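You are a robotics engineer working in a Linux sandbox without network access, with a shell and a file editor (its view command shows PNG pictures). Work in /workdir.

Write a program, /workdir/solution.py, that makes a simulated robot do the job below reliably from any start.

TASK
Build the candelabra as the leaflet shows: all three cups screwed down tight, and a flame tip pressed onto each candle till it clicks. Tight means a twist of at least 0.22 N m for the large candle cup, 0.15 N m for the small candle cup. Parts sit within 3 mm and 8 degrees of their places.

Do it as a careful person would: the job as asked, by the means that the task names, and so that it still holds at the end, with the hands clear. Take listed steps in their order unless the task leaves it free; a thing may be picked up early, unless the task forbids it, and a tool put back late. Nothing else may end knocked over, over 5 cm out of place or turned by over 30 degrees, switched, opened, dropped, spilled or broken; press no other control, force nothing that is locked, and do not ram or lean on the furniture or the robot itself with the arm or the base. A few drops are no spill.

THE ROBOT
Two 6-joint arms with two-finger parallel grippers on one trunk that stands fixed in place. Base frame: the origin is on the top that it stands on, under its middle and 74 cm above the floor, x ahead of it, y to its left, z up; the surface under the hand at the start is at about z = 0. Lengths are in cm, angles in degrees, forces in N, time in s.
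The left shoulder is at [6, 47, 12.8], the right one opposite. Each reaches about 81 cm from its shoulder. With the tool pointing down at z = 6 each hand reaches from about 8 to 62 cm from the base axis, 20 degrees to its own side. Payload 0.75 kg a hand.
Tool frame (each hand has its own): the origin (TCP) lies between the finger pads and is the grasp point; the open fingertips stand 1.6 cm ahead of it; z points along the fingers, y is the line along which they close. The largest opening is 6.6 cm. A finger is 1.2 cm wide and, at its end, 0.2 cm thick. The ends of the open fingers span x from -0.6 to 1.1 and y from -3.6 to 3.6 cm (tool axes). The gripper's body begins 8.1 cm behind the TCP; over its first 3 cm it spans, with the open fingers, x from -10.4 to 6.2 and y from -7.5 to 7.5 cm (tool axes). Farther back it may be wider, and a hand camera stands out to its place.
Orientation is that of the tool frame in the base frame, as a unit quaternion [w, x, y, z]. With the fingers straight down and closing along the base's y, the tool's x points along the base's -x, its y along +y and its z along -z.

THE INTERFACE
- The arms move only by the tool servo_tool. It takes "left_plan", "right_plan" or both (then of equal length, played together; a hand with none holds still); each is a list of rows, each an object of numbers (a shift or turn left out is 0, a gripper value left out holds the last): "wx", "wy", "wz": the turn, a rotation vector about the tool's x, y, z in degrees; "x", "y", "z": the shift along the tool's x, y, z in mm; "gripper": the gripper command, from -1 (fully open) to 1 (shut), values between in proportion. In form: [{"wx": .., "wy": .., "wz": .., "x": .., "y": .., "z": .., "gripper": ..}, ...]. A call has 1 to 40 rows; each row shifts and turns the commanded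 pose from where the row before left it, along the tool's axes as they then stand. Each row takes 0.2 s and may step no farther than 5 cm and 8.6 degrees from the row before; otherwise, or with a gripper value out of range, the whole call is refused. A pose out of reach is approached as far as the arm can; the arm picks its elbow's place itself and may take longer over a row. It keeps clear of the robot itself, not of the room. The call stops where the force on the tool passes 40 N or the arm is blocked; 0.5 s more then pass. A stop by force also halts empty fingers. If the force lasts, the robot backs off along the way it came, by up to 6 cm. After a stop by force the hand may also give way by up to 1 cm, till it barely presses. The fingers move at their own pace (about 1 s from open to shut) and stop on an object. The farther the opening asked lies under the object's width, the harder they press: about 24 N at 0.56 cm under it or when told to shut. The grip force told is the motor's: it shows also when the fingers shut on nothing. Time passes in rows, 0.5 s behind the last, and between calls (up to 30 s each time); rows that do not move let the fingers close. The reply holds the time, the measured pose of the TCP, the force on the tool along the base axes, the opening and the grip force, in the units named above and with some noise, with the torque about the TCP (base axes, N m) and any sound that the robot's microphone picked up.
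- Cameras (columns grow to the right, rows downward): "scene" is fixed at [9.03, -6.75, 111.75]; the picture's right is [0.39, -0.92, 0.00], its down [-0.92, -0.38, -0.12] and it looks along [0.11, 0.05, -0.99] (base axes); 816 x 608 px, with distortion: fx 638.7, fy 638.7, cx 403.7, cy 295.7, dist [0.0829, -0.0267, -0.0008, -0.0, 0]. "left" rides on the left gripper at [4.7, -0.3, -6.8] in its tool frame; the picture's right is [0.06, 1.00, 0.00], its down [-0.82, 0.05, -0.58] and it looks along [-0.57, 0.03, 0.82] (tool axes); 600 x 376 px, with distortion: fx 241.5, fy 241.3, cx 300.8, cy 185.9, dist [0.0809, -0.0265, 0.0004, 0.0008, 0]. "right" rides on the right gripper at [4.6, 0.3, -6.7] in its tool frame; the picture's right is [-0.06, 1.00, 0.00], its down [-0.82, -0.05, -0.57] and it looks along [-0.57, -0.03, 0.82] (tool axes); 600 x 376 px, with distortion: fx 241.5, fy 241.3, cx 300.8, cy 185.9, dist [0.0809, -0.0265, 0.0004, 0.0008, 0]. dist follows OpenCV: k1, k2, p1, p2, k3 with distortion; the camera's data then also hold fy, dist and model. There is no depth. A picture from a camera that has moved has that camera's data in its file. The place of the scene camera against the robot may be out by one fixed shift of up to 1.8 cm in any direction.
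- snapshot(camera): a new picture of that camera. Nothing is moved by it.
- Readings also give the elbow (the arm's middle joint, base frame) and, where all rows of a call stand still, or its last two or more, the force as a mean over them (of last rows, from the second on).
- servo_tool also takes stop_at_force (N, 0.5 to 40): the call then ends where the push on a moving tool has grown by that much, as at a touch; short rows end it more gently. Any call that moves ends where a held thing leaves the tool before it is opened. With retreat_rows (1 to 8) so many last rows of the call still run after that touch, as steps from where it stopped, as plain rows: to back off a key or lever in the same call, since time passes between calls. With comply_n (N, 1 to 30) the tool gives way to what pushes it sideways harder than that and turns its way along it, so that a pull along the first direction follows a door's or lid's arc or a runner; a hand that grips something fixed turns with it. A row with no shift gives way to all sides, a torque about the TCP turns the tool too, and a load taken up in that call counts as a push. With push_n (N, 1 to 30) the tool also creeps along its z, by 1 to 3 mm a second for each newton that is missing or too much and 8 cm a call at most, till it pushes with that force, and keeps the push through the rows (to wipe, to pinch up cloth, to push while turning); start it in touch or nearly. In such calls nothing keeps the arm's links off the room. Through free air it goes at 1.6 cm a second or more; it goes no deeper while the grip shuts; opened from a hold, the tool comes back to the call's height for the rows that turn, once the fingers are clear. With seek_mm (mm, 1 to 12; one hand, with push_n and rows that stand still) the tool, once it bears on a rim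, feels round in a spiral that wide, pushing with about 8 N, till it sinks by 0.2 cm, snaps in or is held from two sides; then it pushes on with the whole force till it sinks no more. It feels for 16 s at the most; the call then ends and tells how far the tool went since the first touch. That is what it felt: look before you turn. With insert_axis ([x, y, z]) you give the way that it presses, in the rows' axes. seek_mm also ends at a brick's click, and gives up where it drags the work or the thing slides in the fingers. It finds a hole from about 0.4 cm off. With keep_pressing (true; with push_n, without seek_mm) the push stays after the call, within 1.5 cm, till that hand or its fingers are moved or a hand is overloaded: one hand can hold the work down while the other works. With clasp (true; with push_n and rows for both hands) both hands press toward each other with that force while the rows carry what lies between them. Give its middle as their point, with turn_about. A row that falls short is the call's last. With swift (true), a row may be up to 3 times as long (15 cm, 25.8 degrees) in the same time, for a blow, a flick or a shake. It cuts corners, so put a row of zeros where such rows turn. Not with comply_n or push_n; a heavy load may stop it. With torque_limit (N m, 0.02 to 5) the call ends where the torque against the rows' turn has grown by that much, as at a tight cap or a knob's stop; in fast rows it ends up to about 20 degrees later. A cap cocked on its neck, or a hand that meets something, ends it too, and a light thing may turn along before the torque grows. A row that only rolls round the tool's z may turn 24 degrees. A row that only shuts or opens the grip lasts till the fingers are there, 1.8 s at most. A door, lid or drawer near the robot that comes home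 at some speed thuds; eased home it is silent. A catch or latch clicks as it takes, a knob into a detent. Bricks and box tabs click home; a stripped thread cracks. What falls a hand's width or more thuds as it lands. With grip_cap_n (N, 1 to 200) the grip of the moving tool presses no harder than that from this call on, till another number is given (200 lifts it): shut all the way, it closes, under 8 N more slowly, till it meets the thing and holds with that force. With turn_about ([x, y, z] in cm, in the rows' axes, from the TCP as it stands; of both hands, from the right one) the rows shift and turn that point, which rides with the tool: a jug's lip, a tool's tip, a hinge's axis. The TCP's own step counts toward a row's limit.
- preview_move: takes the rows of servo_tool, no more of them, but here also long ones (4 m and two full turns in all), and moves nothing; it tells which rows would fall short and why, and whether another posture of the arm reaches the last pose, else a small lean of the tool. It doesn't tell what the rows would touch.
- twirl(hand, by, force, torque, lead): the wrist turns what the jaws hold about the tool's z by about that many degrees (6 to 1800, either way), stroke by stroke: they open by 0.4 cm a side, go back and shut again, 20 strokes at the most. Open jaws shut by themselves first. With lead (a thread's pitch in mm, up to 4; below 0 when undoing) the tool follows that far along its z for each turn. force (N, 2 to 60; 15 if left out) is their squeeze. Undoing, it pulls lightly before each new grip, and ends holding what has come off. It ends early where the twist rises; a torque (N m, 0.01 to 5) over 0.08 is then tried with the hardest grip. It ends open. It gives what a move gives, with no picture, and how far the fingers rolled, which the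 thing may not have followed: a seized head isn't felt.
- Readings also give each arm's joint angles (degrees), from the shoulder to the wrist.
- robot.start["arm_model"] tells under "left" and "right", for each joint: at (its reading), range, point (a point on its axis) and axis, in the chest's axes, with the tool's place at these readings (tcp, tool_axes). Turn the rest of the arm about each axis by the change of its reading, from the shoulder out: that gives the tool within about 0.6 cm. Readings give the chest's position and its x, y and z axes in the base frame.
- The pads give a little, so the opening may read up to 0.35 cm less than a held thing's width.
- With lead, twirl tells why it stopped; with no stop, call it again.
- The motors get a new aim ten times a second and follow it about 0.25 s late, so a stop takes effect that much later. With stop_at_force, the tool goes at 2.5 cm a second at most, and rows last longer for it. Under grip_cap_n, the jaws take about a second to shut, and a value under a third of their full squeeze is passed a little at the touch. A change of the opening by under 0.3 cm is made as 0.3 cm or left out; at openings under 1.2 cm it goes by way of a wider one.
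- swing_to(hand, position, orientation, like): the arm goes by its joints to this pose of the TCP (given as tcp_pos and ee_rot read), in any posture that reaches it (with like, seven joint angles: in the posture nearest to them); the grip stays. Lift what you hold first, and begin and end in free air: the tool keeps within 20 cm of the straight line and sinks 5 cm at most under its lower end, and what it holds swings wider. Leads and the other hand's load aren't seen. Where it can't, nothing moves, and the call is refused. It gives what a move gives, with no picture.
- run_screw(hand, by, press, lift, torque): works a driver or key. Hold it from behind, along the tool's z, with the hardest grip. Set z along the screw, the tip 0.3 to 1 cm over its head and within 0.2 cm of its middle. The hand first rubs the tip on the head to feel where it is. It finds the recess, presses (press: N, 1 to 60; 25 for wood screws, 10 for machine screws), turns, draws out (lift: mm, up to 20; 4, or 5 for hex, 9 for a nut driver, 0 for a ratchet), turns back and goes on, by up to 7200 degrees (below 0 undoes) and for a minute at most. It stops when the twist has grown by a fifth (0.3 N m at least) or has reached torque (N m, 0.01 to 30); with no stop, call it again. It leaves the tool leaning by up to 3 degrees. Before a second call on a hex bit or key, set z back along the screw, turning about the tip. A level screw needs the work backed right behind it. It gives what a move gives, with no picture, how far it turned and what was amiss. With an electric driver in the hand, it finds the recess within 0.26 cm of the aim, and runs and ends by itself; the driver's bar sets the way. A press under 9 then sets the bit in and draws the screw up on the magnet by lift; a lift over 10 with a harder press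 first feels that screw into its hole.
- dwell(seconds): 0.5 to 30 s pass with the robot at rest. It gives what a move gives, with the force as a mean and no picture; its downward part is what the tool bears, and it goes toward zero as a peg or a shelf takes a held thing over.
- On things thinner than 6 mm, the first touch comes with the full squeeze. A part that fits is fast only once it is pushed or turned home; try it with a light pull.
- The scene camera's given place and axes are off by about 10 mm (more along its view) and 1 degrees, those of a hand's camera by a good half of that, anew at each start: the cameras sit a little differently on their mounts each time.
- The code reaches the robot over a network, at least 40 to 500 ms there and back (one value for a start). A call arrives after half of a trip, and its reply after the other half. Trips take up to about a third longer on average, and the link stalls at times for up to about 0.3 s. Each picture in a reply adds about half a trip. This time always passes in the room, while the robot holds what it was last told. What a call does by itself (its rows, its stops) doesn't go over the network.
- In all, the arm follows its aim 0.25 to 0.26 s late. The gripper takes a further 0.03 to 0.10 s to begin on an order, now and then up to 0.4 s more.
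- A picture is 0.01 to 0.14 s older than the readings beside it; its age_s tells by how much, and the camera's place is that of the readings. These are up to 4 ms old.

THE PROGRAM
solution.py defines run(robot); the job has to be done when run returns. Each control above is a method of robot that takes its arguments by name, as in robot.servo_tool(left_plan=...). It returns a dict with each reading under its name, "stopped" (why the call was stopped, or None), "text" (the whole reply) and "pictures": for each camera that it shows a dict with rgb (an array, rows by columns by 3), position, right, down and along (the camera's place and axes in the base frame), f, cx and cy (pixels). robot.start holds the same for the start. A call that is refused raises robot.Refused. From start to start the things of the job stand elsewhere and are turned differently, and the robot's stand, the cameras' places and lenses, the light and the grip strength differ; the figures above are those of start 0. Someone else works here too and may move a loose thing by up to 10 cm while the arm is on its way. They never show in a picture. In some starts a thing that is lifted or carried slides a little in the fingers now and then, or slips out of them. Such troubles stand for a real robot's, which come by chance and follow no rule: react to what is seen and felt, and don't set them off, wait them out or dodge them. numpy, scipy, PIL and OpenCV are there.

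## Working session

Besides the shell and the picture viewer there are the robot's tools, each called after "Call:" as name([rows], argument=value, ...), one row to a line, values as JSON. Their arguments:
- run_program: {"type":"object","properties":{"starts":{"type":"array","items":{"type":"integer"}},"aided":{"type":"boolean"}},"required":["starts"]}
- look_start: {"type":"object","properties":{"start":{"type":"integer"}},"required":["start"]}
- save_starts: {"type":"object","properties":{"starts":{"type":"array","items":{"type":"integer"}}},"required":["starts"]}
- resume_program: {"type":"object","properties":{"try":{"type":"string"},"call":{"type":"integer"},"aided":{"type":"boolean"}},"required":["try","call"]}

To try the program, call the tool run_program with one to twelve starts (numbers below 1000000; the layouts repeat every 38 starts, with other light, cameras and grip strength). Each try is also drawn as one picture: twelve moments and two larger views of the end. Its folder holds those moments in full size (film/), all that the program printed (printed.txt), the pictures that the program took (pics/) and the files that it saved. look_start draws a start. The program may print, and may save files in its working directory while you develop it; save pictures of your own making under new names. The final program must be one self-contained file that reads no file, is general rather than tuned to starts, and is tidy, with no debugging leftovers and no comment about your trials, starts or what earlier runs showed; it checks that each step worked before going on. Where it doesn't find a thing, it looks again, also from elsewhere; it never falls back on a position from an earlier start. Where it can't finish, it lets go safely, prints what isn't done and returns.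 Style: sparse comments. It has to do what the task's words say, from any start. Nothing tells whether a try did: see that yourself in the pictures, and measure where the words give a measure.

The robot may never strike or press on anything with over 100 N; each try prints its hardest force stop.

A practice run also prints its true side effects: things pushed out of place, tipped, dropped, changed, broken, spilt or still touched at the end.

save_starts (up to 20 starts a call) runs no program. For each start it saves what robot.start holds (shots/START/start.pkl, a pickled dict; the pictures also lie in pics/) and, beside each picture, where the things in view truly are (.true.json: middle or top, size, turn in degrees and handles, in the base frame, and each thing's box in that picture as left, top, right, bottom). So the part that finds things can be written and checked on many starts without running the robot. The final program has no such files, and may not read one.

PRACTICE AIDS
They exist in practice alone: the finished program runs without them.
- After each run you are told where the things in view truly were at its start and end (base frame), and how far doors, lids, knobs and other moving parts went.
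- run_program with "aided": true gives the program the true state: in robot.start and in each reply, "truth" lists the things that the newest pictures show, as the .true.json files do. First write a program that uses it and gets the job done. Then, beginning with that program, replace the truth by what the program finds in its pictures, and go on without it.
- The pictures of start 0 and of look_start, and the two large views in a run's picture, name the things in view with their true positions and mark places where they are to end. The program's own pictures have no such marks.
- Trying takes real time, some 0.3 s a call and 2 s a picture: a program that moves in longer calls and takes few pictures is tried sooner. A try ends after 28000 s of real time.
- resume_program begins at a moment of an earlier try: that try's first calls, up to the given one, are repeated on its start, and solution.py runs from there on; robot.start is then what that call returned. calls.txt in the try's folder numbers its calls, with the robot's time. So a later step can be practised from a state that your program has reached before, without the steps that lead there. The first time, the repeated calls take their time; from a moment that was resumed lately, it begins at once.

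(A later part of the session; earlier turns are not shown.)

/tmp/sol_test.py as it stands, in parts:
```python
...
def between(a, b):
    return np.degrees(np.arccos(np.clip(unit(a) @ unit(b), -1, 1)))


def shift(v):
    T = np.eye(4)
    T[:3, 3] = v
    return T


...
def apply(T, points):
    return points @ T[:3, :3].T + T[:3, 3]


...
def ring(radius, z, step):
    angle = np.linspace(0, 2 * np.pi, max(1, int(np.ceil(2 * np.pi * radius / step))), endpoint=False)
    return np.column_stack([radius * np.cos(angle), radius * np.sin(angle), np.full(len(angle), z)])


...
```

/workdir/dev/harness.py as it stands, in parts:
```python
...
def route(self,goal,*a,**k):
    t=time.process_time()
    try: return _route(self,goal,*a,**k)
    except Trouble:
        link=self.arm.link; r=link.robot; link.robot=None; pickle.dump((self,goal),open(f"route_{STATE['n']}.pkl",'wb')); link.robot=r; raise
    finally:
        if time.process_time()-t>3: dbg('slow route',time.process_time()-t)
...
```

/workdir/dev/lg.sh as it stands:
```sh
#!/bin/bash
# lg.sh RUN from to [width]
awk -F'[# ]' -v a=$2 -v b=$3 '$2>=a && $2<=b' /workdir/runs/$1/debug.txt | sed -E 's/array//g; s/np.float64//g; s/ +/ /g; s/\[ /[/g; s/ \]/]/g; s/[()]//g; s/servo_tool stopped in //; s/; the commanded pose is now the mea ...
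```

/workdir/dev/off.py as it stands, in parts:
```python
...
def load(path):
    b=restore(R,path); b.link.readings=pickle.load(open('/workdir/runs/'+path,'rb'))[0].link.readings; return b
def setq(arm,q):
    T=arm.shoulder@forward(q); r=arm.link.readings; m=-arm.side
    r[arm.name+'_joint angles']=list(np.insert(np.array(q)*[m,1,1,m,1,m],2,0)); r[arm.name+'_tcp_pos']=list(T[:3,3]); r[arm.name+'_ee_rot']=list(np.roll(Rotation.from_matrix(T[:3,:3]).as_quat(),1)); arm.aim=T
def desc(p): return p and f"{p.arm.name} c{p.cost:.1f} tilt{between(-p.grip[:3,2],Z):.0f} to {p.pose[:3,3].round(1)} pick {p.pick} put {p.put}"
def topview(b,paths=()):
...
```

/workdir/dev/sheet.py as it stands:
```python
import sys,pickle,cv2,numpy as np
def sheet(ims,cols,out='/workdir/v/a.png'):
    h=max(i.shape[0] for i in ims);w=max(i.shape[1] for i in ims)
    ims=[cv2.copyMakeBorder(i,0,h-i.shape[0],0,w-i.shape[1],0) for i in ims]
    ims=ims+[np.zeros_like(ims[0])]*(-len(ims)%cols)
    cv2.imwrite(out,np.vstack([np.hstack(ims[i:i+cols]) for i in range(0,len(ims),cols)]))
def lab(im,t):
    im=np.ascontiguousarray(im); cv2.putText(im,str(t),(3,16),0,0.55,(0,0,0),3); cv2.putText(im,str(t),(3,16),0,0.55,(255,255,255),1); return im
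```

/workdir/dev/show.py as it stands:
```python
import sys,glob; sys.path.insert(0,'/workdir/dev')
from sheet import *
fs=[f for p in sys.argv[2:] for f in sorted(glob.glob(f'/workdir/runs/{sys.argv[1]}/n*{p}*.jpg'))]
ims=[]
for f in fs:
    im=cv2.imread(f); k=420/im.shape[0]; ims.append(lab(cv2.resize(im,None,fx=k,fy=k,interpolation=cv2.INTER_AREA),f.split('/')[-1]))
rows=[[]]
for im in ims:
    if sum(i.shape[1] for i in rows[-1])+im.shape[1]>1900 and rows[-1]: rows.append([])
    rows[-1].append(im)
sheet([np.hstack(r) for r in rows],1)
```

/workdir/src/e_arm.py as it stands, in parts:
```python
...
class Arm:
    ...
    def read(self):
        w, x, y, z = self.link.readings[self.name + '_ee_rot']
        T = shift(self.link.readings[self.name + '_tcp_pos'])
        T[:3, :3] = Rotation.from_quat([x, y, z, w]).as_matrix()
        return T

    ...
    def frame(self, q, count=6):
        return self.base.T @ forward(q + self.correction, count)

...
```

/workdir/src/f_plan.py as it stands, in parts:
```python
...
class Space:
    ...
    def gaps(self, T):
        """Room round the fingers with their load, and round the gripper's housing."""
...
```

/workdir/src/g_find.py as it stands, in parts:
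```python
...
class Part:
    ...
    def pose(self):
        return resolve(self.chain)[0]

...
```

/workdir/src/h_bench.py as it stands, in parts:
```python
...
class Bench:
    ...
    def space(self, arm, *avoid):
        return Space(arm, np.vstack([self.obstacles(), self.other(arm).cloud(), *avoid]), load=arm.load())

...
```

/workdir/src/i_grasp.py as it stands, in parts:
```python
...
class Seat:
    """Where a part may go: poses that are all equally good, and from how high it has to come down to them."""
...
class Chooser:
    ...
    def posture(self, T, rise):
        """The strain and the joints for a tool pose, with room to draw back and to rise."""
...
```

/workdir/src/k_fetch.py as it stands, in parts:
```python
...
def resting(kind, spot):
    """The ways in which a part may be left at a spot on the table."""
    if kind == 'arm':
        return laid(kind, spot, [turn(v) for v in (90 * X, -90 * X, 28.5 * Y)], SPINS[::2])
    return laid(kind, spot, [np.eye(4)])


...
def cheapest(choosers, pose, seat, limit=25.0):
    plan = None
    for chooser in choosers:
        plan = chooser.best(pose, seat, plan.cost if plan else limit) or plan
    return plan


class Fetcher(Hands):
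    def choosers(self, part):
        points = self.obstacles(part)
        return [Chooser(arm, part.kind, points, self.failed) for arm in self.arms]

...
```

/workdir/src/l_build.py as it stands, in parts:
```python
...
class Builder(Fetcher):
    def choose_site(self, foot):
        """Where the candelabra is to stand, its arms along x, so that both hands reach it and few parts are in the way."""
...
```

Call:
run_program(starts=[76,79,82,83,84,85,87,88,89,91], aided=true)

```text
start 76: the program ran to its end; ended at 1054 s after 974 calls; force stops 5, the hardest at 40 N; side effects: cd vase is still touched; picture: runs/044_start76/film.png
truly, at the start (base frame, cm): candelabra foot middle [37.0, -4.0, 9.9], turned -66.0 degrees; vase column middle [18.1, -0.8, 2.4], turned -39.0 degrees; column bead middle [27.0, -16.4, 1.0], turned 101.0 degrees; arm hub middle [56.7, 20.8, 1.4], turned -80.0 degrees; upper column middle [24.4, -38.9, 2.8], turned -108.0 degrees; large drip pan middle [34.4, -29.2, 2.6], turned -91.0 degrees; candle arm middle [48.7, 13.9, 0.7], turned -94.0 degrees; small drip pan middle [34.2, -37.7, 2.6], turned -91.0 degrees; candle arm middle [19.9, 35.9, 0.7], turned 65.0 degrees; small drip pan middle [34.5, -20.7, 2.6], turned -91.0 degrees; battery candle middle [49.2, -39.3, 3.4], turned 47.0 degrees; battery candle middle [40.4, -51.0, 3.4], turned -83.0 degrees; battery candle middle [27.3, -22.8, 3.4], turned 81.0 degrees; large candle cup middle [34.4, 39.2, 1.7], turned -61.0 degrees; small candle cup middle [23.2, -8.4, 1.7], turned 72.0 degrees; small candle cup middle [47.3, -49.4, 1.7], turned -144.0 degrees
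truly, at the end (base frame, cm): candelabra foot middle [20.0, 10.3, 9.9], turned -90.0 degrees; vase column middle [19.5, 10.4, 26.3], turned -100.0 degrees; column bead middle [27.0, -16.4, 1.0], turned 101.0 degrees; arm hub middle [56.7, 20.8, 1.4], turned -80.0 degrees; upper column middle [24.4, -38.9, 2.8], turned -108.0 degrees; large drip pan middle [34.4, -29.2, 2.6], turned -91.0 degrees; candle arm middle [48.7, 13.9, 0.7], turned -94.0 degrees; small drip pan middle [34.2, -37.7, 2.6], turned -91.0 degrees; candle arm middle [19.9, 27.9, 0.7], turned -60.0 degrees; small drip pan middle [34.5, -20.7, 2.6], turned -91.0 degrees; battery candle middle [49.2, -39.3, 3.4], turned 47.0 degrees; battery candle middle [40.4, -51.0, 3.4], turned -83.0 degrees; battery candle middle [27.3, -22.8, 3.4], turned 81.0 degrees; large candle cup middle [31.9, -2.2, 1.7], turned -175.0 degrees; small candle cup middle [23.2, -8.4, 1.7], turned 72.0 degrees; small candle cup middle [47.3, -49.4, 1.7], turned -144.0 degrees
Trouble: the arm met something on its way.
Trouble: the arm met something on its way.
Trouble: the hand met something.
Trouble: the arm met something on its way.
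Trouble: the arm met something on its way.
Trouble: there is no free spot for the vase.
Trouble: there is no free spot for the vase.
Trouble: there is no free spot for the vase.
Trouble: there is no free spot for the vase.
Trouble: there is no free spot for the vase.
Trouble: there is no free spot for the vase.
Trouble: there is no free spot for the vase.
Trouble: there is no free spot for the vase.
Trouble: there is no free spot for the vase.
Trouble: there is no free spot for the vase.
crashed

start 79: the program ran to its end; ended at 2153 s after 4745 calls; force stops 1, the hardest at 40 N; side effects: none; picture: runs/044_start79/film.png
truly, at the start (base frame, cm): candelabra foot middle [28.1, -9.5, 9.9], turned -89.0 degrees; vase column middle [46.2, -2.4, 2.4], turned -44.0 degrees; column bead middle [43.7, -13.8, 1.0], turned 19.0 degrees; arm hub middle [12.9, -9.8, 1.4], turned -123.0 degrees; upper column middle [45.0, -23.1, 2.8], turned 72.0 degrees; large drip pan middle [32.4, -37.5, 2.6], turned -95.0 degrees; candle arm middle [16.8, 26.8, 0.7], turned -7.0 degrees; small drip pan middle [31.7, -45.9, 2.6], turned -95.0 degrees; candle arm middle [44.5, 14.9, 0.7], turned -79.0 degrees; small drip pan middle [33.1, -29.0, 2.6], turned -95.0 degrees; battery candle middle [35.2, -56.5, 3.4], turned -46.0 degrees; battery candle middle [31.3, -19.6, 3.4], turned 119.0 degrees; battery candle middle [23.7, -29.3, 3.4], turned 180.0 degrees; large candle cup middle [11.0, -1.2, 1.7], turned -34.0 degrees; small candle cup middle [8.4, -25.9, 1.7], turned -161.0 degrees; small candle cup middle [46.0, -40.5, 1.7], turned -85.0 degrees
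truly, at the end (base frame, cm): candelabra foot middle [21.6, -10.7, 9.9], turned -101.0 degrees; vase column middle [46.2, -2.4, 2.4], turned -44.0 degrees; column bead middle [43.7, -13.8, 1.0], turned 19.0 degrees; arm hub middle [21.9, 11.2, 2.7], turned 153.0 degrees; upper column middle [45.0, -23.1, 2.8], turned 72.0 degrees; large drip pan middle [17.4, -24.0, 0.6], turned -48.0 degrees; candle arm middle [16.8, 26.8, 0.7], turned -7.0 degrees; small drip pan middle [31.5, -46.1, 2.6], turned -94.0 degrees; candle arm middle [44.5, 14.9, 0.7], turned -79.0 degrees; small drip pan middle [17.7, 4.0, 0.6], turned 149.0 degrees; battery candle middle [35.2, -56.5, 3.4], turned -46.0 degrees; battery candle middle [31.3, -19.6, 3.4], turned 119.0 degrees; battery candle middle [52.2, 10.2, 1.0], turned 176.0 degrees; large candle cup middle [11.0, -1.2, 1.7], turned -34.0 degrees; small candle cup middle [8.4, -25.9, 1.7], turned -161.0 degrees; small candle cup middle [46.0, -40.5, 1.7], turned -85.0 degrees
Trouble: the hand met something.
Trouble: the hub is not where it was.
Trouble: neither hand can take the hub to its place.
Trouble: neither hand can take the hub to its place.
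Trouble: neither hand can take the hub to its place.
Trouble: the hub is not where it was.
Trouble: the hub is not where it was.
Trouble: the hub is not where it was.
Trouble: the hub is not where it was.
Trouble: neither hand can take the hub to its place.
Trouble: the hub is not where it was.
Trouble: neither hand can take the candle to its place.
Trouble: neither hand can take the candle to its place.
Trouble: neither hand can take the candle to its place.
Trouble: neither hand can take the candle to its place.
Trouble: neither hand can take the candle to its place.
Trouble: neither hand can take the candle to its place.
Trouble: neither hand can take the candle to its place.
Trouble: neither hand can take the candle to its place.
Trouble: neither hand can take the candle to its place.
Trouble: neither hand can take the candle to its place.

start 82: the program ran to its end; ended at 1761 s after 2873 calls; force stops 0; side effects: cd bead is still touched; picture: runs/044_start82/film.png
truly, at the start (base frame, cm): candelabra foot middle [22.1, 0.2, 9.9], turned 133.0 degrees; vase column middle [39.3, -7.4, 2.4], turned -94.0 degrees; column bead middle [49.7, -6.8, 1.0], turned -18.0 degrees; arm hub middle [9.5, 15.8, 1.4], turned -85.0 degrees; upper column middle [12.6, -22.0, 2.8], turned 169.0 degrees; large drip pan middle [35.1, -26.0, 2.6], turned -90.0 degrees; candle arm middle [45.0, 3.6, 0.7], turned 29.0 degrees; small drip pan middle [35.1, -34.5, 2.6], turned -90.0 degrees; candle arm middle [52.3, 28.7, 0.7], turned 144.0 degrees; small drip pan middle [35.1, -17.5, 2.6], turned -90.0 degrees; battery candle middle [26.7, -34.1, 3.4], turned -97.0 degrees; battery candle middle [49.7, -18.5, 3.4], turned -64.0 degrees; battery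 candle middle [9.0, -29.2, 3.4], turned 62.0 degrees; large candle cup middle [17.9, 21.9, 1.7], turned 13.0 degrees; small candle cup middle [50.7, -40.9, 1.7], turned -94.0 degrees; small candle cup middle [22.3, -18.8, 1.7], turned -80.0 degrees
truly, at the end (base frame, cm): candelabra foot middle [21.6, -9.0, 9.9], turned 133.0 degrees; vase column middle [39.3, -7.4, 2.4], turned -94.0 degrees; column bead middle [21.5, -8.8, 24.2], turned -125.0 degrees; arm hub middle [9.5, 15.8, 1.4], turned -85.0 degrees; upper column middle [13.7, -21.8, 2.8], turned 16.0 degrees; large drip pan middle [34.9, -26.0, 2.6], turned -91.0 degrees; candle arm middle [45.0, 3.6, 0.7], turned 29.0 degrees; small drip pan middle [17.6, 6.3, 0.6], turned 41.0 degrees; candle arm middle [21.7, -29.8, 0.7], turned -1.0 degrees; small drip pan middle [35.1, -17.5, 2.6], turned -91.0 degrees; battery candle middle [27.7, 4.4, 3.4], turned 168.0 degrees; battery candle middle [49.7, -18.5, 3.4], turned -64.0 degrees; battery candle middle [9.0, -29.2, 3.4], turned 62.0 degrees; large candle cup middle [33.6, 0.5, 1.7], turned 26.0 degrees; small candle cup middle [50.7, -40.9, 1.7], turned -94.0 degrees; small candle cup middle [23.7, -21.7, 1.7], turned 87.0 degrees
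Trouble: the candle is not where it was.
Trouble: the candle is not where it was.
Trouble: the candle is not where it was.
Trouble: the large cup slipped in the fingers.
Trouble: the large cup is not where it was.
Trouble: there is no free spot for the bead.
Trouble: there is no free spot for the bead.
Trouble: there is no free spot for the bead.
Trouble: there is no free spot for the bead.
Trouble: there is no free spot for the bead.
Trouble: there is no free spot for the bead.
Trouble: there is no free spot for the bead.
Trouble: there is no free spot for the bead.
Trouble: there is no free spot for the bead.
Trouble: there is no free spot for the bead.
crashed

start 83: the program ran to its end; ended at 395 s after 279 calls; force stops 0; side effects: none; picture: runs/044_start83/film.png
truly, at the start (base frame, cm): candelabra foot middle [43.0, 3.4, 9.9], turned -88.0 degrees; vase column middle [11.2, 18.4, 2.4], turned 141.0 degrees; column bead middle [37.3, -49.4, 1.0], turned 65.0 degrees; arm hub middle [22.7, 10.7, 1.4], turned -157.0 degrees; upper column middle [47.3, -34.9, 2.8], turned -10.0 degrees; large drip pan middle [33.5, -23.9, 2.6], turned -87.0 degrees; candle arm middle [17.2, 28.2, 0.7], turned 28.0 degrees; small drip pan middle [33.9, -32.4, 2.6], turned -87.0 degrees; candle arm middle [32.8, 0.0, 0.7], turned 130.0 degrees; small drip pan middle [33.2, -15.4, 2.6], turned -87.0 degrees; battery candle middle [48.6, -15.9, 3.4], turned 49.0 degrees; battery candle middle [19.6, -36.8, 3.4], turned 138.0 degrees; battery candle middle [24.5, -12.6, 3.4], turned 168.0 degrees; large candle cup middle [28.2, 25.4, 1.7], turned -48.0 degrees; small candle cup middle [9.3, -6.6, 1.7], turned 33.0 degrees; small candle cup middle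 [33.5, -40.2, 1.7], turned -17.0 degrees
truly, at the end (base frame, cm): candelabra foot middle [43.0, 3.4, 9.9], turned -88.0 degrees; vase column middle [11.2, 18.4, 2.4], turned 141.0 degrees; column bead middle [37.3, -49.4, 1.0], turned 65.0 degrees; arm hub middle [22.7, 10.7, 1.4], turned -157.0 degrees; upper column middle [47.3, -34.9, 2.8], turned -10.0 degrees; large drip pan middle [33.5, -23.9, 2.6], turned -87.0 degrees; candle arm middle [17.2, 28.2, 0.7], turned 28.0 degrees; small drip pan middle [33.9, -32.4, 2.6], turned -87.0 degrees; candle arm middle [32.8, 0.0, 0.7], turned 130.0 degrees; small drip pan middle [33.2, -15.4, 2.6], turned -87.0 degrees; battery candle middle [48.6, -15.9, 3.4], turned 49.0 degrees; battery candle middle [24.5, -12.6, 3.4], turned 168.0 degrees; large candle cup middle [28.2, 25.4, 1.7], turned -48.0 degrees; small candle cup middle [9.3, -6.6, 1.7], turned 33.0 degrees; small candle cup middle [33.5, -40.2, 1.7], turned -17.0 degrees; flame tip middle [39.0, 34.9, 3.7], turned -92.0 degrees
Trouble: the candle is not where it was.
Trouble: the candle is not where it was.
Trouble: the candle is not where it was.
Trouble: the candle is not where it was.
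Trouble: the candle is not where it was.
Trouble: the candle is not where it was.
Trouble: the candle is not where it was.
Trouble: the candle is not where it was.
Trouble: the candle is not where it was.
Trouble: the candle is not where it was.
crashed

start 84: the program ran to its end; ended at 1946 s after 1941 calls; force stops 0; side effects: none; picture: runs/044_start84/film.png
truly, at the start (base frame, cm): candelabra foot middle [18.8, 8.4, 9.9], turned 105.0 degrees; vase column middle [46.9, 6.1, 2.4], turned -137.0 degrees; column bead middle [23.6, -15.4, 1.0], turned -38.0 degrees; arm hub middle [14.3, 30.8, 1.4], turned -47.0 degrees; upper column middle [46.6, -0.3, 2.8], turned -55.0 degrees; large drip pan middle [39.6, -27.1, 2.6], turned -70.0 degrees; candle arm middle [26.8, 30.2, 0.7], turned 166.0 degrees; small drip pan middle [42.5, -35.1, 2.6], turned -70.0 degrees; candle arm middle [42.2, 46.1, 0.7], turned 12.0 degrees; small drip pan middle [36.7, -19.1, 2.6], turned -70.0 degrees; battery candle middle [49.3, 18.2, 3.4], turned 41.0 degrees; battery candle middle [38.5, -9.5, 3.4], turned -131.0 degrees; battery candle middle [17.1, -35.3, 3.4], turned -61.0 degrees; large candle cup middle [25.5, 22.6, 1.7], turned -178.0 degrees; small candle cup middle [23.7, -9.1, 1.7], turned -33.0 degrees; small candle cup middle [38.6, -45.4, 1.7], turned -7.0 degrees
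truly, at the end (base frame, cm): candelabra foot middle [18.8, 8.4, 9.9], turned 105.0 degrees; vase column middle [46.9, 6.1, 2.4], turned -137.0 degrees; column bead middle [23.5, -15.5, 1.0], turned -38.0 degrees; arm hub middle [14.3, 30.8, 1.4], turned -47.0 degrees; upper column middle [46.6, -0.3, 2.8], turned -55.0 degrees; large drip pan middle [39.6, -27.1, 2.6], turned -70.0 degrees; candle arm middle [29.9, -5.9, 0.7], turned 180.0 degrees; small drip pan middle [42.5, -35.1, 2.6], turned -70.0 degrees; candle arm middle [42.2, 46.1, 0.7], turned 12.0 degrees; small drip pan middle [36.7, -19.1, 2.6], turned -70.0 degrees; battery candle middle [49.3, 18.2, 3.4], turned 41.0 degrees; battery candle middle [38.5, -9.5, 3.4], turned -131.0 degrees; battery candle middle [13.7, -6.0, 3.4], turned 147.0 degrees; large candle cup middle [0.5, -6.8, 1.6], turned 171.0 degrees; small candle cup middle [19.0, -6.6, 1.4], turned -71.0 degrees; small candle cup middle [38.6, -45.4, 1.7], turned -7.0 degrees
Trouble: the candle is not where it was.
Trouble: neither hand can take the small cup to its place.
Trouble: neither hand can take the small cup to its place.
Trouble: neither hand can take the small cup to its place.
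Trouble: neither hand can take the small cup to its place.
Trouble: neither hand can take the small cup to its place.
Trouble: neither hand can take the small cup to its place.
Trouble: neither hand can take the small cup to its place.
Trouble: neither hand can take the small cup to its place.
Trouble: neither hand can take the small cup to its place.
Trouble: neither hand can take the small cup to its place.
Trouble: neither hand can take the large cup to its place.
Trouble: neither hand can take the large cup to its place.
Trouble: neither hand can take the large cup to its place.
Trouble: neither hand can take the large cup to its place.
Trouble: neither hand can take the large cup to its place.
Trouble: neither hand can take the large cup to its place.
Trouble: neither hand can take the large cup to its place.
Trouble: neither hand can take the large cup to its place.
Trouble: neither hand can take the large cup to its place.
Trouble: neither hand can take the large cup to its place.
Trouble: there is no free spot for the large cup.
Trouble: there is no free spot for the large cup.
Trouble: there is no free spot for the large cup.
Trouble: there is no free spot for the large cup.
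Trouble: there is no free spot for the large cup.
Trouble: there is no free spot for the large cup.
Trouble: there is no free spot for the large cup.
Trouble: there is no free spot for the large cup.
Trouble: there is no free spot for the large cup.
Trouble: there is no free spot for the large cup.

start 85: the program ran to its end; ended at 1683 s after 6160 calls; force stops 0; side effects: none; picture: runs/044_start85/film.png
truly, at the start (base frame, cm): candelabra foot middle [37.8, -0.6, 9.9], turned 82.0 degrees; vase column middle [50.4, 34.2, 2.4], turned -110.0 degrees; column bead middle [51.5, -37.1, 1.0], turned -170.0 degrees; arm hub middle [17.7, 27.7, 1.4], turned 16.0 degrees; upper column middle [18.1, -28.2, 2.8], turned 152.0 degrees; large drip pan middle [35.1, -26.0, 2.6], turned -90.0 degrees; candle arm middle [24.2, 4.0, 0.7], turned 29.0 degrees; small drip pan middle [35.1, -34.5, 2.6], turned -90.0 degrees; candle arm middle [28.2, 25.5, 0.7], turned 92.0 degrees; small drip pan middle [35.1, -17.5, 2.6], turned -90.0 degrees; battery candle middle [22.4, -15.0, 3.4], turned -14.0 degrees; battery candle middle [20.2, -21.7, 3.4], turned -142.0 degrees; large candle cup middle [27.6, 33.9, 1.7], turned 125.0 degrees; small candle cup middle [26.1, -40.3, 1.7], turned 144.0 degrees; small candle cup middle [49.6, -27.9, 1.7], turned 113.0 degrees; flame tip middle [34.1, 31.5, 3.7], turned -90.0 degrees
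truly, at the end (base frame, cm): candelabra foot middle [37.8, -0.6, 9.9], turned 82.0 degrees; vase column middle [50.4, 34.2, 2.4], turned -110.0 degrees; column bead middle [51.5, -37.1, 1.0], turned -170.0 degrees; arm hub middle [17.7, 27.7, 1.4], turned 16.0 degrees; upper column middle [18.1, -28.2, 2.8], turned 152.0 degrees; large drip pan middle [35.1, -26.0, 2.6], turned -90.0 degrees; candle arm middle [24.2, 4.0, 0.7], turned 29.0 degrees; small drip pan middle [35.1, -34.5, 2.6], turned -90.0 degrees; candle arm middle [28.2, 25.5, 0.7], turned 92.0 degrees; small drip pan middle [35.1, -17.5, 2.6], turned -90.0 degrees; battery candle middle [20.0, -35.3, 3.4], turned -69.0 degrees; battery candle middle [22.4, -15.0, 3.4], turned -14.0 degrees; battery candle middle [20.2, -21.7, 3.4], turned -142.0 degrees; large candle cup middle [27.6, 33.9, 1.7], turned 125.0 degrees; small candle cup middle [26.1, -40.3, 1.7], turned 144.0 degrees; small candle cup middle [49.6, -27.9, 1.7], turned 113.0 degrees
Trouble: the candle is not where it was.
Trouble: the candle is not where it was.
Trouble: the candle is not where it was.
Trouble: the candle is not where it was.
Trouble: the candle is not where it was.
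Trouble: the candle is not where it was.
Trouble: the candle is not where it was.
Trouble: the candle is not where it was.
Trouble: the candle is not where it was.
Trouble: the candle is not where it was.
crashed

start 87: the program ran to its end; ended at 864 s after 1670 calls; force stops 0; side effects: cd candle2 is still touched; picture: runs/044_start87/film.png
truly, at the start (base frame, cm): candelabra foot middle [12.9, -3.8, 9.9], turned 92.0 degrees; vase column middle [21.4, 7.4, 2.4], turned 21.0 degrees; column bead middle [30.1, -47.9, 1.0], turned -167.0 degrees; arm hub middle [44.1, 32.1, 1.4], turned 137.0 degrees; upper column middle [27.8, -1.6, 2.8], turned 70.0 degrees; large drip pan middle [35.3, -23.5, 2.6], turned -86.0 degrees; candle arm middle [14.3, 19.6, 0.7], turned 126.0 degrees; small drip pan middle [36.0, -32.0, 2.6], turned -86.0 degrees; candle arm middle [40.9, 20.9, 0.7], turned -70.0 degrees; small drip pan middle [34.7, -15.1, 2.6], turned -86.0 degrees; battery candle middle [16.9, -29.8, 3.4], turned 169.0 degrees; battery candle middle [10.2, -35.6, 3.4], turned 85.0 degrees; battery candle middle [39.0, -43.9, 3.4], turned 97.0 degrees; large candle cup middle [24.5, 42.2, 1.7], turned 128.0 degrees; small candle cup middle [25.2, -31.2, 1.7], turned 164.0 degrees; small candle cup middle [15.6, -17.3, 1.7], turned -124.0 degrees
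truly, at the end (base frame, cm): candelabra foot middle [18.9, -4.1, 9.9], turned 67.0 degrees; vase column middle [21.4, 7.4, 2.4], turned 21.0 degrees; column bead middle [30.1, -47.9, 1.0], turned -167.0 degrees; arm hub middle [44.1, 32.1, 1.4], turned 137.0 degrees; upper column middle [27.8, -1.6, 2.8], turned 70.0 degrees; large drip pan middle [35.1, -23.7, 2.6], turned -84.0 degrees; candle arm middle [14.3, 19.6, 0.7], turned 126.0 degrees; small drip pan middle [36.0, -32.2, 2.6], turned -84.0 degrees; candle arm middle [40.9, 20.9, 0.7], turned -70.0 degrees; small drip pan middle [37.2, -1.7, 0.6], turned -115.0 degrees; battery candle middle [16.9, -29.8, 3.4], turned 169.0 degrees; battery candle middle [18.7, -4.4, 26.8], turned 18.0 degrees; battery candle middle [39.0, -43.9, 3.4], turned 97.0 degrees; large candle cup middle [28.0, -12.5, 1.6], turned 44.0 degrees; small candle cup middle [25.2, -31.2, 1.7], turned 164.0 degrees; small candle cup middle [15.5, -17.3, 1.7], turned -124.0 degrees
Trouble: neither hand can take the large cup to its place.
Trouble: neither hand can take the large cup to its place.
Trouble: neither hand can take the large cup to its place.
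Trouble: neither hand can take the large cup to its place.
Trouble: neither hand can take the large cup to its place.
Trouble: neither hand can take the large cup to its place.
Trouble: neither hand can take the large cup to its place.
Trouble: neither hand can take the large cup to its place.
Trouble: neither hand can take the large cup to its place.
Trouble: neither hand can take the large cup to its place.
Trouble: there is no free spot for the candle.
Trouble: there is no free spot for the candle.
Trouble: there is no free spot for the candle.
Trouble: there is no free spot for the candle.
Trouble: there is no free spot for the candle.
Trouble: there is no free spot for the candle.
Trouble: there is no free spot for the candle.
Trouble: there is no free spot for the candle.
Trouble: there is no free spot for the candle.
Trouble: there is no free spot for the candle.
crashed

start 88: the program ran to its end; ended at 1447 s after 569 calls; force stops 0; side effects: none; picture: runs/044_start88/film.png
truly, at the start (base frame, cm): candelabra foot middle [10.4, -17.4, 9.9], turned 110.0 degrees; vase column middle [28.6, 2.5, 2.4], turned -13.0 degrees; column bead middle [39.4, -14.0, 1.0], turned 114.0 degrees; arm hub middle [25.2, 21.7, 1.4], turned 150.0 degrees; upper column middle [37.2, -8.8, 2.8], turned 105.0 degrees; large drip pan middle [26.8, -26.9, 2.6], turned -90.0 degrees; candle arm middle [21.3, 37.8, 0.7], turned -69.0 degrees; small drip pan middle [26.8, -35.4, 2.6], turned -90.0 degrees; candle arm middle [49.1, 22.6, 0.7], turned -95.0 degrees; small drip pan middle [26.8, -18.4, 2.6], turned -90.0 degrees; battery candle middle [41.0, 3.6, 3.4], turned 33.0 degrees; battery candle middle [29.4, -6.3, 3.4], turned -151.0 degrees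; battery candle middle [50.4, -31.8, 3.4], turned 162.0 degrees; large candle cup middle [14.7, -2.7, 1.7], turned 145.0 degrees; small candle cup middle [27.8, 10.1, 1.7], turned -101.0 degrees; small candle cup middle [45.1, -3.8, 1.7], turned 26.0 degrees
truly, at the end (base frame, cm): candelabra foot middle [20.6, -8.6, 10.5], turned 93.0 degrees; vase column middle [28.6, 2.5, 2.4], turned -13.0 degrees; column bead middle [39.4, -14.0, 1.0], turned 114.0 degrees; arm hub middle [25.2, 21.7, 1.4], turned 150.0 degrees; upper column middle [15.4, 6.5, 2.8], turned 41.0 degrees; large drip pan middle [26.8, -26.9, 2.6], turned -90.0 degrees; candle arm middle [21.3, 37.8, 0.7], turned -69.0 degrees; small drip pan middle [26.8, -35.4, 2.6], turned -90.0 degrees; candle arm middle [49.1, 22.6, 0.7], turned -95.0 degrees; small drip pan middle [26.8, -18.4, 2.6], turned -90.0 degrees; battery candle middle [41.0, 3.6, 3.4], turned 33.0 degrees; battery candle middle [35.5, -1.2, 3.4], turned -154.0 degrees; battery candle middle [50.4, -31.8, 3.4], turned 162.0 degrees; large candle cup middle [14.7, -2.7, 1.7], turned 145.0 degrees; small candle cup middle [27.8, 10.1, 1.7], turned -101.0 degrees; small candle cup middle [45.1, -3.8, 1.7], turned 26.0 degrees
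Trouble: the candle is not where it was.
Trouble: the foot is not where it was.
Trouble: the upper column is not where it was.
Trouble: the upper column is not where it was.

start 89: the program ran to its end; ended at 291 s after 178 calls; force stops 0; side effects: cd stem is still touched; picture: runs/044_start89/film.png
truly, at the start (base frame, cm): candelabra foot middle [37.6, -14.3, 9.9], turned -80.0 degrees; vase column middle [15.8, -18.5, 2.4], turned -69.0 degrees; column bead middle [22.4, -13.6, 1.0], turned 4.0 degrees; arm hub middle [23.9, 28.6, 1.4], turned 101.0 degrees; upper column middle [30.5, -54.3, 2.8], turned -161.0 degrees; large drip pan middle [36.7, -37.5, 2.6], turned -90.0 degrees; candle arm middle [50.5, -0.2, 0.7], turned 128.0 degrees; small drip pan middle [36.7, -46.0, 2.6], turned -90.0 degrees; candle arm middle [35.4, -4.0, 0.7], turned 1.0 degrees; small drip pan middle [36.7, -29.0, 2.6], turned -90.0 degrees; battery candle middle [11.6, -6.5, 3.4], turned 6.0 degrees; battery candle middle [26.7, -38.3, 3.4], turned 155.0 degrees; battery candle middle [18.6, -26.9, 3.4], turned 107.0 degrees; large candle cup middle [16.8, -5.5, 1.7], turned -145.0 degrees; small candle cup middle [55.0, -34.5, 1.7], turned 29.0 degrees; small candle cup middle [27.2, -19.6, 1.7], turned -61.0 degrees
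truly, at the end (base frame, cm): candelabra foot middle [20.2, 9.8, 9.9], turned -43.0 degrees; vase column middle [15.8, -18.5, 2.4], turned -69.0 degrees; column bead middle [22.4, -13.6, 1.0], turned 4.0 degrees; arm hub middle [23.9, 28.6, 1.4], turned 101.0 degrees; upper column middle [19.9, 9.8, 26.9], turned 55.0 degrees; large drip pan middle [36.7, -37.5, 2.6], turned -90.0 degrees; candle arm middle [50.5, -0.2, 0.7], turned 128.0 degrees; small drip pan middle [36.7, -46.0, 2.6], turned -90.0 degrees; candle arm middle [35.4, -4.0, 0.7], turned 1.0 degrees; small drip pan middle [36.7, -29.0, 2.6], turned -90.0 degrees; battery candle middle [11.6, -6.5, 3.4], turned 6.0 degrees; battery candle middle [18.6, -26.9, 3.4], turned 107.0 degrees; large candle cup middle [16.8, -5.5, 1.7], turned -145.0 degrees; small candle cup middle [55.0, -34.5, 1.7], turned 29.0 degrees; small candle cup middle [27.2, -19.6, 1.7], turned -61.0 degrees; flame tip middle [34.0, 21.9, 3.7], turned -91.0 degrees
Trouble: there is no free spot for the upper column.
Trouble: there is no free spot for the upper column.
Trouble: there is no free spot for the upper column.
Trouble: there is no free spot for the upper column.
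Trouble: there is no free spot for the upper column.
Trouble: there is no free spot for the upper column.
Trouble: there is no free spot for the upper column.
Trouble: there is no free spot for the upper column.
Trouble: there is no free spot for the upper column.
Trouble: there is no free spot for the upper column.
crashed

start 91: the program ran to its end; ended at 775 s after 1397 calls; force stops 0; side effects: cd vase is still touched; picture: runs/044_start91/film.png
truly, at the start (base frame, cm): candelabra foot middle [37.0, -4.7, 9.9], turned -108.0 degrees; vase column middle [21.0, 2.7, 2.4], turned -46.0 degrees; column bead middle [6.1, -8.8, 1.0], turned -160.0 degrees; arm hub middle [19.7, 27.8, 1.4], turned 48.0 degrees; upper column middle [47.1, -15.9, 2.8], turned -13.0 degrees; large drip pan middle [35.1, -31.0, 2.6], turned -90.0 degrees; candle arm middle [24.1, 11.0, 0.7], turned -81.0 degrees; small drip pan middle [35.1, -39.5, 2.6], turned -90.0 degrees; candle arm middle [50.3, 0.7, 0.7], turned 98.0 degrees; small drip pan middle [35.1, -22.5, 2.6], turned -90.0 degrees; battery candle middle [26.1, -31.9, 3.4], turned -131.0 degrees; battery candle middle [24.4, -38.6, 3.4], turned -9.0 degrees; battery candle middle [21.4, -20.5, 3.4], turned -138.0 degrees; large candle cup middle [55.8, 29.9, 1.7], turned 96.0 degrees; small candle cup middle [16.4, -5.4, 1.7], turned 125.0 degrees; small candle cup middle [55.1, -38.8, 1.7], turned 84.0 degrees
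truly, at the end (base frame, cm): candelabra foot middle [24.5, -11.0, 9.9], turned -122.0 degrees; vase column middle [24.8, -11.2, 25.5], turned -134.0 degrees; column bead middle [6.1, -8.8, 1.0], turned -160.0 degrees; arm hub middle [19.7, 27.8, 1.4], turned 48.0 degrees; upper column middle [47.1, -15.9, 2.8], turned -13.0 degrees; large drip pan middle [35.0, -31.2, 2.6], turned -91.0 degrees; candle arm middle [24.1, 11.0, 0.7], turned -81.0 degrees; small drip pan middle [10.3, -24.0, 0.6], turned -126.0 degrees; candle arm middle [50.3, 0.7, 0.7], turned 98.0 degrees; small drip pan middle [35.1, -22.7, 2.6], turned -91.0 degrees; battery candle middle [26.1, -31.9, 3.4], turned -131.0 degrees; battery candle middle [24.4, -38.6, 3.4], turned -9.0 degrees; battery candle middle [21.3, -17.1, 3.4], turned -160.0 degrees; large candle cup middle [32.4, 2.0, 1.7], turned 130.0 degrees; small candle cup middle [16.4, -5.4, 1.7], turned 125.0 degrees; small candle cup middle [55.1, -38.8, 1.7], turned 84.0 degrees
Trouble: the small pan is not where it was.
Trouble: the small pan is not where it was.
Trouble: there is no free spot for the vase.
Trouble: there is no free spot for the vase.
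Trouble: there is no free spot for the vase.
Trouble: there is no free spot for the vase.
Trouble: there is no free spot for the vase.
Trouble: there is no free spot for the vase.
Trouble: there is no free spot for the vase.
Trouble: there is no free spot for the vase.
Trouble: there is no free spot for the vase.
Trouble: there is no free spot for the vase.
crashed
```

```bash
cd /workdir; dev/lg.sh 044_start76 1 420 | grep -E 'STOP|TROUBLE|PLAN|site|TRAVEL|SURVEY|slow' | cut -c1-190 | head -24; for s in 83 85; do echo; dev/lg.sh 044_start$s 1 9999 | grep -E 'candle' | cut -c1-200 | head -5; done; python3 dev/show.py 044_start83 see_candle >/dev/null; python3 - <<'E'
import glob,cv2,numpy as np
ims=[cv2.imread(sorted(glob.glob(f'/workdir/runs/044_start{s}/n*see_candle*'))[k]) for s,k in ((83,0),(85,0),(82,0))]
cv2.imwrite('/workdir/v/a.png',np.hstack([i[:376,:600] for i in ims]))
E
```

```text
#49 SURVEY missing [] ['foot', [37.35, -3.93, 9.85], 'arm', [20. , 36.2 , 0.78], 'arm', [49.03, 13.98, 0.69]]
#50 site [20. 10. 0.] [37.35 -3.93 0.] []
#50 PLAN foot [37.35 -3.93 9.85] left True cost 0.45 tilt 35.0 fall 0.0 [20. 10. 0.] [-59. 26. 70. -0. 49. 3.] [-68. -12. 120. -6. 37. 13.]
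#71 STOP row 4 left hand: the force on the tool passed its limit at 40 N the readings are from after the stop
#71 TROUBLE the arm met something on its way | travel < <genexpr> < <genexpr> < go < set_down < prepare < attempt
#71 PLAN foot [37.29 -3.84 9.85] left aside cost 0.22 tilt 33.07 fall 0.0 [38. -4. 0.] [-57. 28. 62. 1. 61. 5.] [-58. 29. 65. -0. 53. 4.]
#93 site [20. 10. 0.] [38.34 -3.92 0.] []
#93 PLAN foot [38.34 -3.92 9.85] left True cost 0.45 tilt 35.0 fall 0.0 [20. 10. 0.] [-58. 27. 68. -1. 50. 4.] [-68. -12. 120. -6. 37. 13.]
#116 STOP row 4 left hand: the force on the tool passed its limit at 40 N the readings are from after the stop
#116 TROUBLE the arm met something on its way | travel < <genexpr> < <genexpr> < go < set_down < prepare < attempt
#116 PLAN foot [38.26 -3.78 9.85] left aside cost 0.2 tilt 35.08 fall 0.0 [38. -4. 0.] [-57. 29. 60. 0. 62. 7.] [-58. 27. 69. -0. 49. 4.]
#123 STOP row 1 left hand: the force on the tool passed its limit at 40 N the readings are from after the stop
#123 TROUBLE the hand met something | creep < lower < set_down < put_aside < let_go < attempt
#123 PLAN foot [38.26 -3.78 9.85] left aside cost 0.21 tilt 34.14 fall 0.0 [38. -4. 0.] [-58. 29. 65. -1. 53. 4.] [-58. 28. 67. -0. 51. 4.]
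#145 site [20. 10. 0.] [38.22 -3.98 0.] []
#145 PLAN foot [38.22 -3.98 9.85] left True cost 0.45 tilt 35.0 fall 0.0 [20. 10. 0.] [-58. 27. 68. -1. 50. 4.] [-68. -12. 120. -6. 37. 13.]
#168 STOP row 4 left hand: the force on the tool passed its limit at 40 N the readings are from after the stop
#168 TROUBLE the arm met something on its way | travel < <genexpr> < <genexpr> < go < set_down < prepare < attempt
#168 PLAN foot [38.17 -3.87 9.85] left aside cost 0.21 tilt 33.84 fall 0.0 [38. -4. 0.] [-57. 29. 60. -0. 62. 6.] [-58. 28. 67. -0. 52. 4.]
#189 site [20. 10. 0.] [38.19 -4.18 0.] []
#189 PLAN foot [38.19 -4.18 9.85] left True cost 0.45 tilt 35.0 fall 0.0 [20. 10. 0.] [-58. 28. 68. -1. 50. 4.] [-68. -12. 120. -6. 37. 13.]
#212 STOP row 4 left hand: the force on the tool passed its limit at 40 N the readings are from after the stop
#212 TROUBLE the arm met something on its way | travel < <genexpr> < <genexpr> < go < set_down < prepare < attempt
#212 PLAN foot [38.13 -4.13 9.85] left aside cost 0.2 tilt 34.21 fall 0.0 [38. -4. 0.] [-57. 29. 60. 0. 62. 7.] [-58. 28. 67. -0. 51. 4.]

#50 site [21. -10. 0.] [42.61 3.67 0.] ['candle']
#62 PLAN candle [24.09 -12.64 3.36] right aside cost 0.63 tilt 25.0 fall 0.0 [21.99 -24.01 0.] [65. 30. 86. -5. 88. -18.] [61. 12. 116. -6. 76. -19.]
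#64 resight candle 0.29 [24.11 -12.71 3.35] tilt 0.02 [[24.5, -12.6, 3.4], 168.0, 0]
#64 TROUBLE the candle is not where it was | resight < take < put_aside < prepare < attempt
#70 FOUND ['candle', [24.12, -12.61, 3.36], 0.0, [[24.5, -12.6, 3.4], 168.0, 0]] missing []

#50 site [22. -10. 0.] [37.65 -0.45 0.] ['candle']
#648 PLAN candle [22.12 -14.79 3.36] right aside cost 0.72 tilt 25.0 fall 0.0 [12. -22.01 0.] [68. 27. 92. -8. 85. -3.] [82. 11. 118. -8. 75. -3.]
#650 resight candle 1.0 [22.15 -14.83 3.35] tilt 0.01 [[22.4, -15.0, 3.4], -14.0, 0]
#654 resight candle 0.28 [22.13 -14.82 3.35] tilt 0.2 [[22.4, -15.0, 3.4], -14.0, 0]
#654 TROUBLE the candle is not where it was | resight < take < put_aside < prepare < attempt
```

View /workdir/v/a.png

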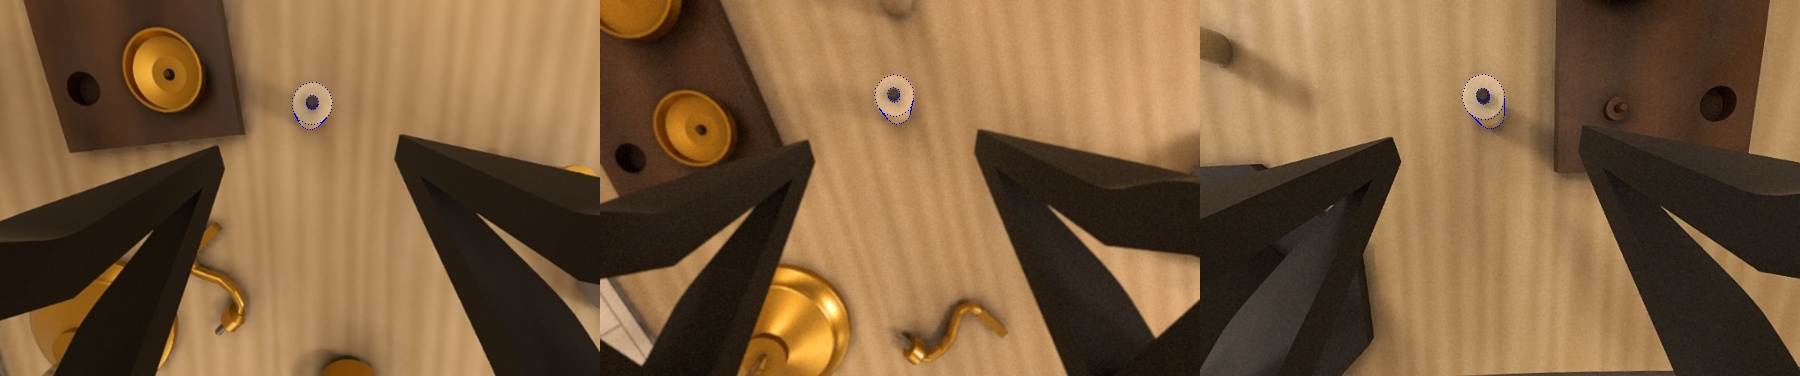

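```bash
cd /workdir; dev/lg.sh 044_start76 50 75 | cut -c1-200; for s in 76 79 82 83 84 85 87 88 89 91; do grep CHECKPOINT runs/044_start$s/debug.txt | sed -n '1p;$p' | tr '\n' ' '; echo; done; cat > /tmp/a.py <<'E'
exec(open('/workdir/dev/off.py').read())
b=load('044_start76/ck_survey.pkl'); foot=b.parts[0]; b.site=b.choose_site(foot)
plan=cheapest(b.choosers(foot),foot.pose,Seat(resting('foot',b.site[:3,3]))); print(desc(plan)); arm=plan.arm
arm.held,arm.hold=foot,inv(plan.grip); b.link.readings['left_gripper_width']=.7
setq(arm,arm.posture(shift(4*Z)@foot.pose@plan.grip,plan.pick)); S=b.space(arm); P=[arm.joints]+S.route(arm.posture(shift(3*Z)@plan.pose@plan.grip,plan.put)); print(np.array(P)); out=[]
for a,c in zip(P,P[1:]):
    for t in np.linspace(0,1,8):
        q=a+(c-a)*t; F=arm.frame(q)@arm.hold; print(F[:3,3],round(between(F[:3,2],Z)),np.array(S.gaps(arm.frame(q)))); out.append(apply(F,ring(6,0,1.5)))
topview(b,out)
E
python3 /tmp/a.py
```

```text
#50 CHECKPOINT survey cpu 54.4 t 122.1 11:55 MB 259
#50 site [20. 10. 0.] [37.35 -3.93 0.] []
#50 PLAN foot [37.35 -3.93 9.85] left True cost 0.45 tilt 35.0 fall 0.0 [20. 10. 0.] [-59. 26. 70. -0. 49. 3.] [-68. -12. 120. -6. 37. 13.]
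#52 resight foot 0.89 [37.32 -3.89 9.85] tilt 0.08 [[37.0, -4.0, 9.9], -66.0, 0]
#56 resight foot 0.89 [37.29 -3.84 9.85] tilt 0.03 [[37.0, -4.0, 9.9], -66.0, 0]
#63 reached -0.08 [0.05, 0.16, 0.02], [-0.07, 0.07, 0.24]
#70 hold foot [0.85 0.83 0.79] open 0.74 [0.13 0.01 -0.2 0.12 -1.93 -0.09]
#71 STOP row 4 left hand: the force on the tool passed its limit at 40 N the readings are from after the stop
#71 TROUBLE the arm met something on its way | travel < <genexpr> < <genexpr> < go < set_down < prepare < attempt
#71 PLAN foot [37.29 -3.84 9.85] left aside cost 0.22 tilt 33.07 fall 0.0 [38. -4. 0.] [-57. 28. 62. 1. 61. 5.] [-58. 29. 65. -0. 53. 4.]
#73 hold foot [0.87 0.85 0.81] open 0.74 [0.11 -0. 0.07 -0.06 -1.12 0.04]
#50 CHECKPOINT survey cpu 54.4 t 122.1 11:55 MB 259 #942 CHECKPOINT d2 cpu 98.76 t 987.1 12:05 MB 259 
#50 CHECKPOINT survey cpu 50.44 t 112.8 11:55 MB 259 #3156 CHECKPOINT d3 cpu 160.61 t 1094.0 12:10 MB 259 
#50 CHECKPOINT survey cpu 59.31 t 116.3 11:56 MB 259 #2217 CHECKPOINT d7 cpu 137.48 t 1560.2 12:13 MB 259 
#50 CHECKPOINT survey cpu 50.09 t 127.7 11:55 MB 259 #50 CHECKPOINT survey cpu 50.09 t 127.7 11:55 MB 259 
#50 CHECKPOINT survey cpu 63.4 t 131.4 11:56 MB 259 #651 CHECKPOINT d4 cpu 202.37 t 1056.1 12:08 MB 259 
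#50 CHECKPOINT survey cpu 56.13 t 121.3 11:55 MB 259 #50 CHECKPOINT survey cpu 56.13 t 121.3 11:55 MB 259 
#50 CHECKPOINT survey cpu 54.21 t 121.5 11:55 MB 259 #1641 CHECKPOINT d1 cpu 141.72 t 811.1 12:05 MB 259 
#50 CHECKPOINT survey cpu 160.59 t 115.2 11:58 MB 259 #164 CHECKPOINT d0 cpu 194.43 t 301.5 12:01 MB 259 
#50 CHECKPOINT survey cpu 48.79 t 119.6 11:54 MB 259 #136 CHECKPOINT d0 cpu 53.39 t 213.7 11:56 MB 259 
#50 CHECKPOINT survey cpu 48.4 t 116.5 11:54 MB 259 #1365 CHECKPOINT d3 cpu 93.35 t 722.2 12:03 MB 259 
left c0.5 tilt35 to [20. 10.  0.] pick [-58.85  26.13  70.03  -0.03  48.9    3.07] put [-67.91 -11.68 120.08  -5.93  37.12  12.79]
[[-58.87  25.8   62.92   0.08  56.34   2.89]
 [-52.65   8.37  64.99   2.85  67.23  13.79]
 [-67.92 -13.2  115.63  -5.11  43.05  11.71]]
[37.35 -3.93  4.  ] 0 [ 4.   19.73]
[38.18 -2.54  6.05] 1 [ 4.   21.04]
[38.93 -1.07  8.07] 3 [ 5.83 22.48]
[39.6   0.48 10.05] 4 [ 7.41 23.58]
[40.2   2.09 11.99] 6 [ 9.12 24.91]
[40.71  3.76 13.88] 7 [13.12 25.4 ]
[41.14  5.49 15.73] 9 [14.81 25.68]
[41.49  7.27 17.52] 10 [16.45 25.98]
[41.49  7.27 17.52] 10 [16.45 25.98]
[38.5   6.63 15.7 ] 9 [14.78 23.79]
[35.42  6.33 13.77] 7 [ 8.43 21.6 ]
[32.29  6.38 11.76] 6 [ 6.76 19.43]
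[29.14  6.77  9.67] 4 [ 4.85 17.37]
[26.02  7.5   7.5 ] 3 [ 3.43 15.51]
[22.96  8.59  5.28] 1 [ 2.76 13.9 ]
[20. 10.  3.] 0 [ 3.   12.96]
```

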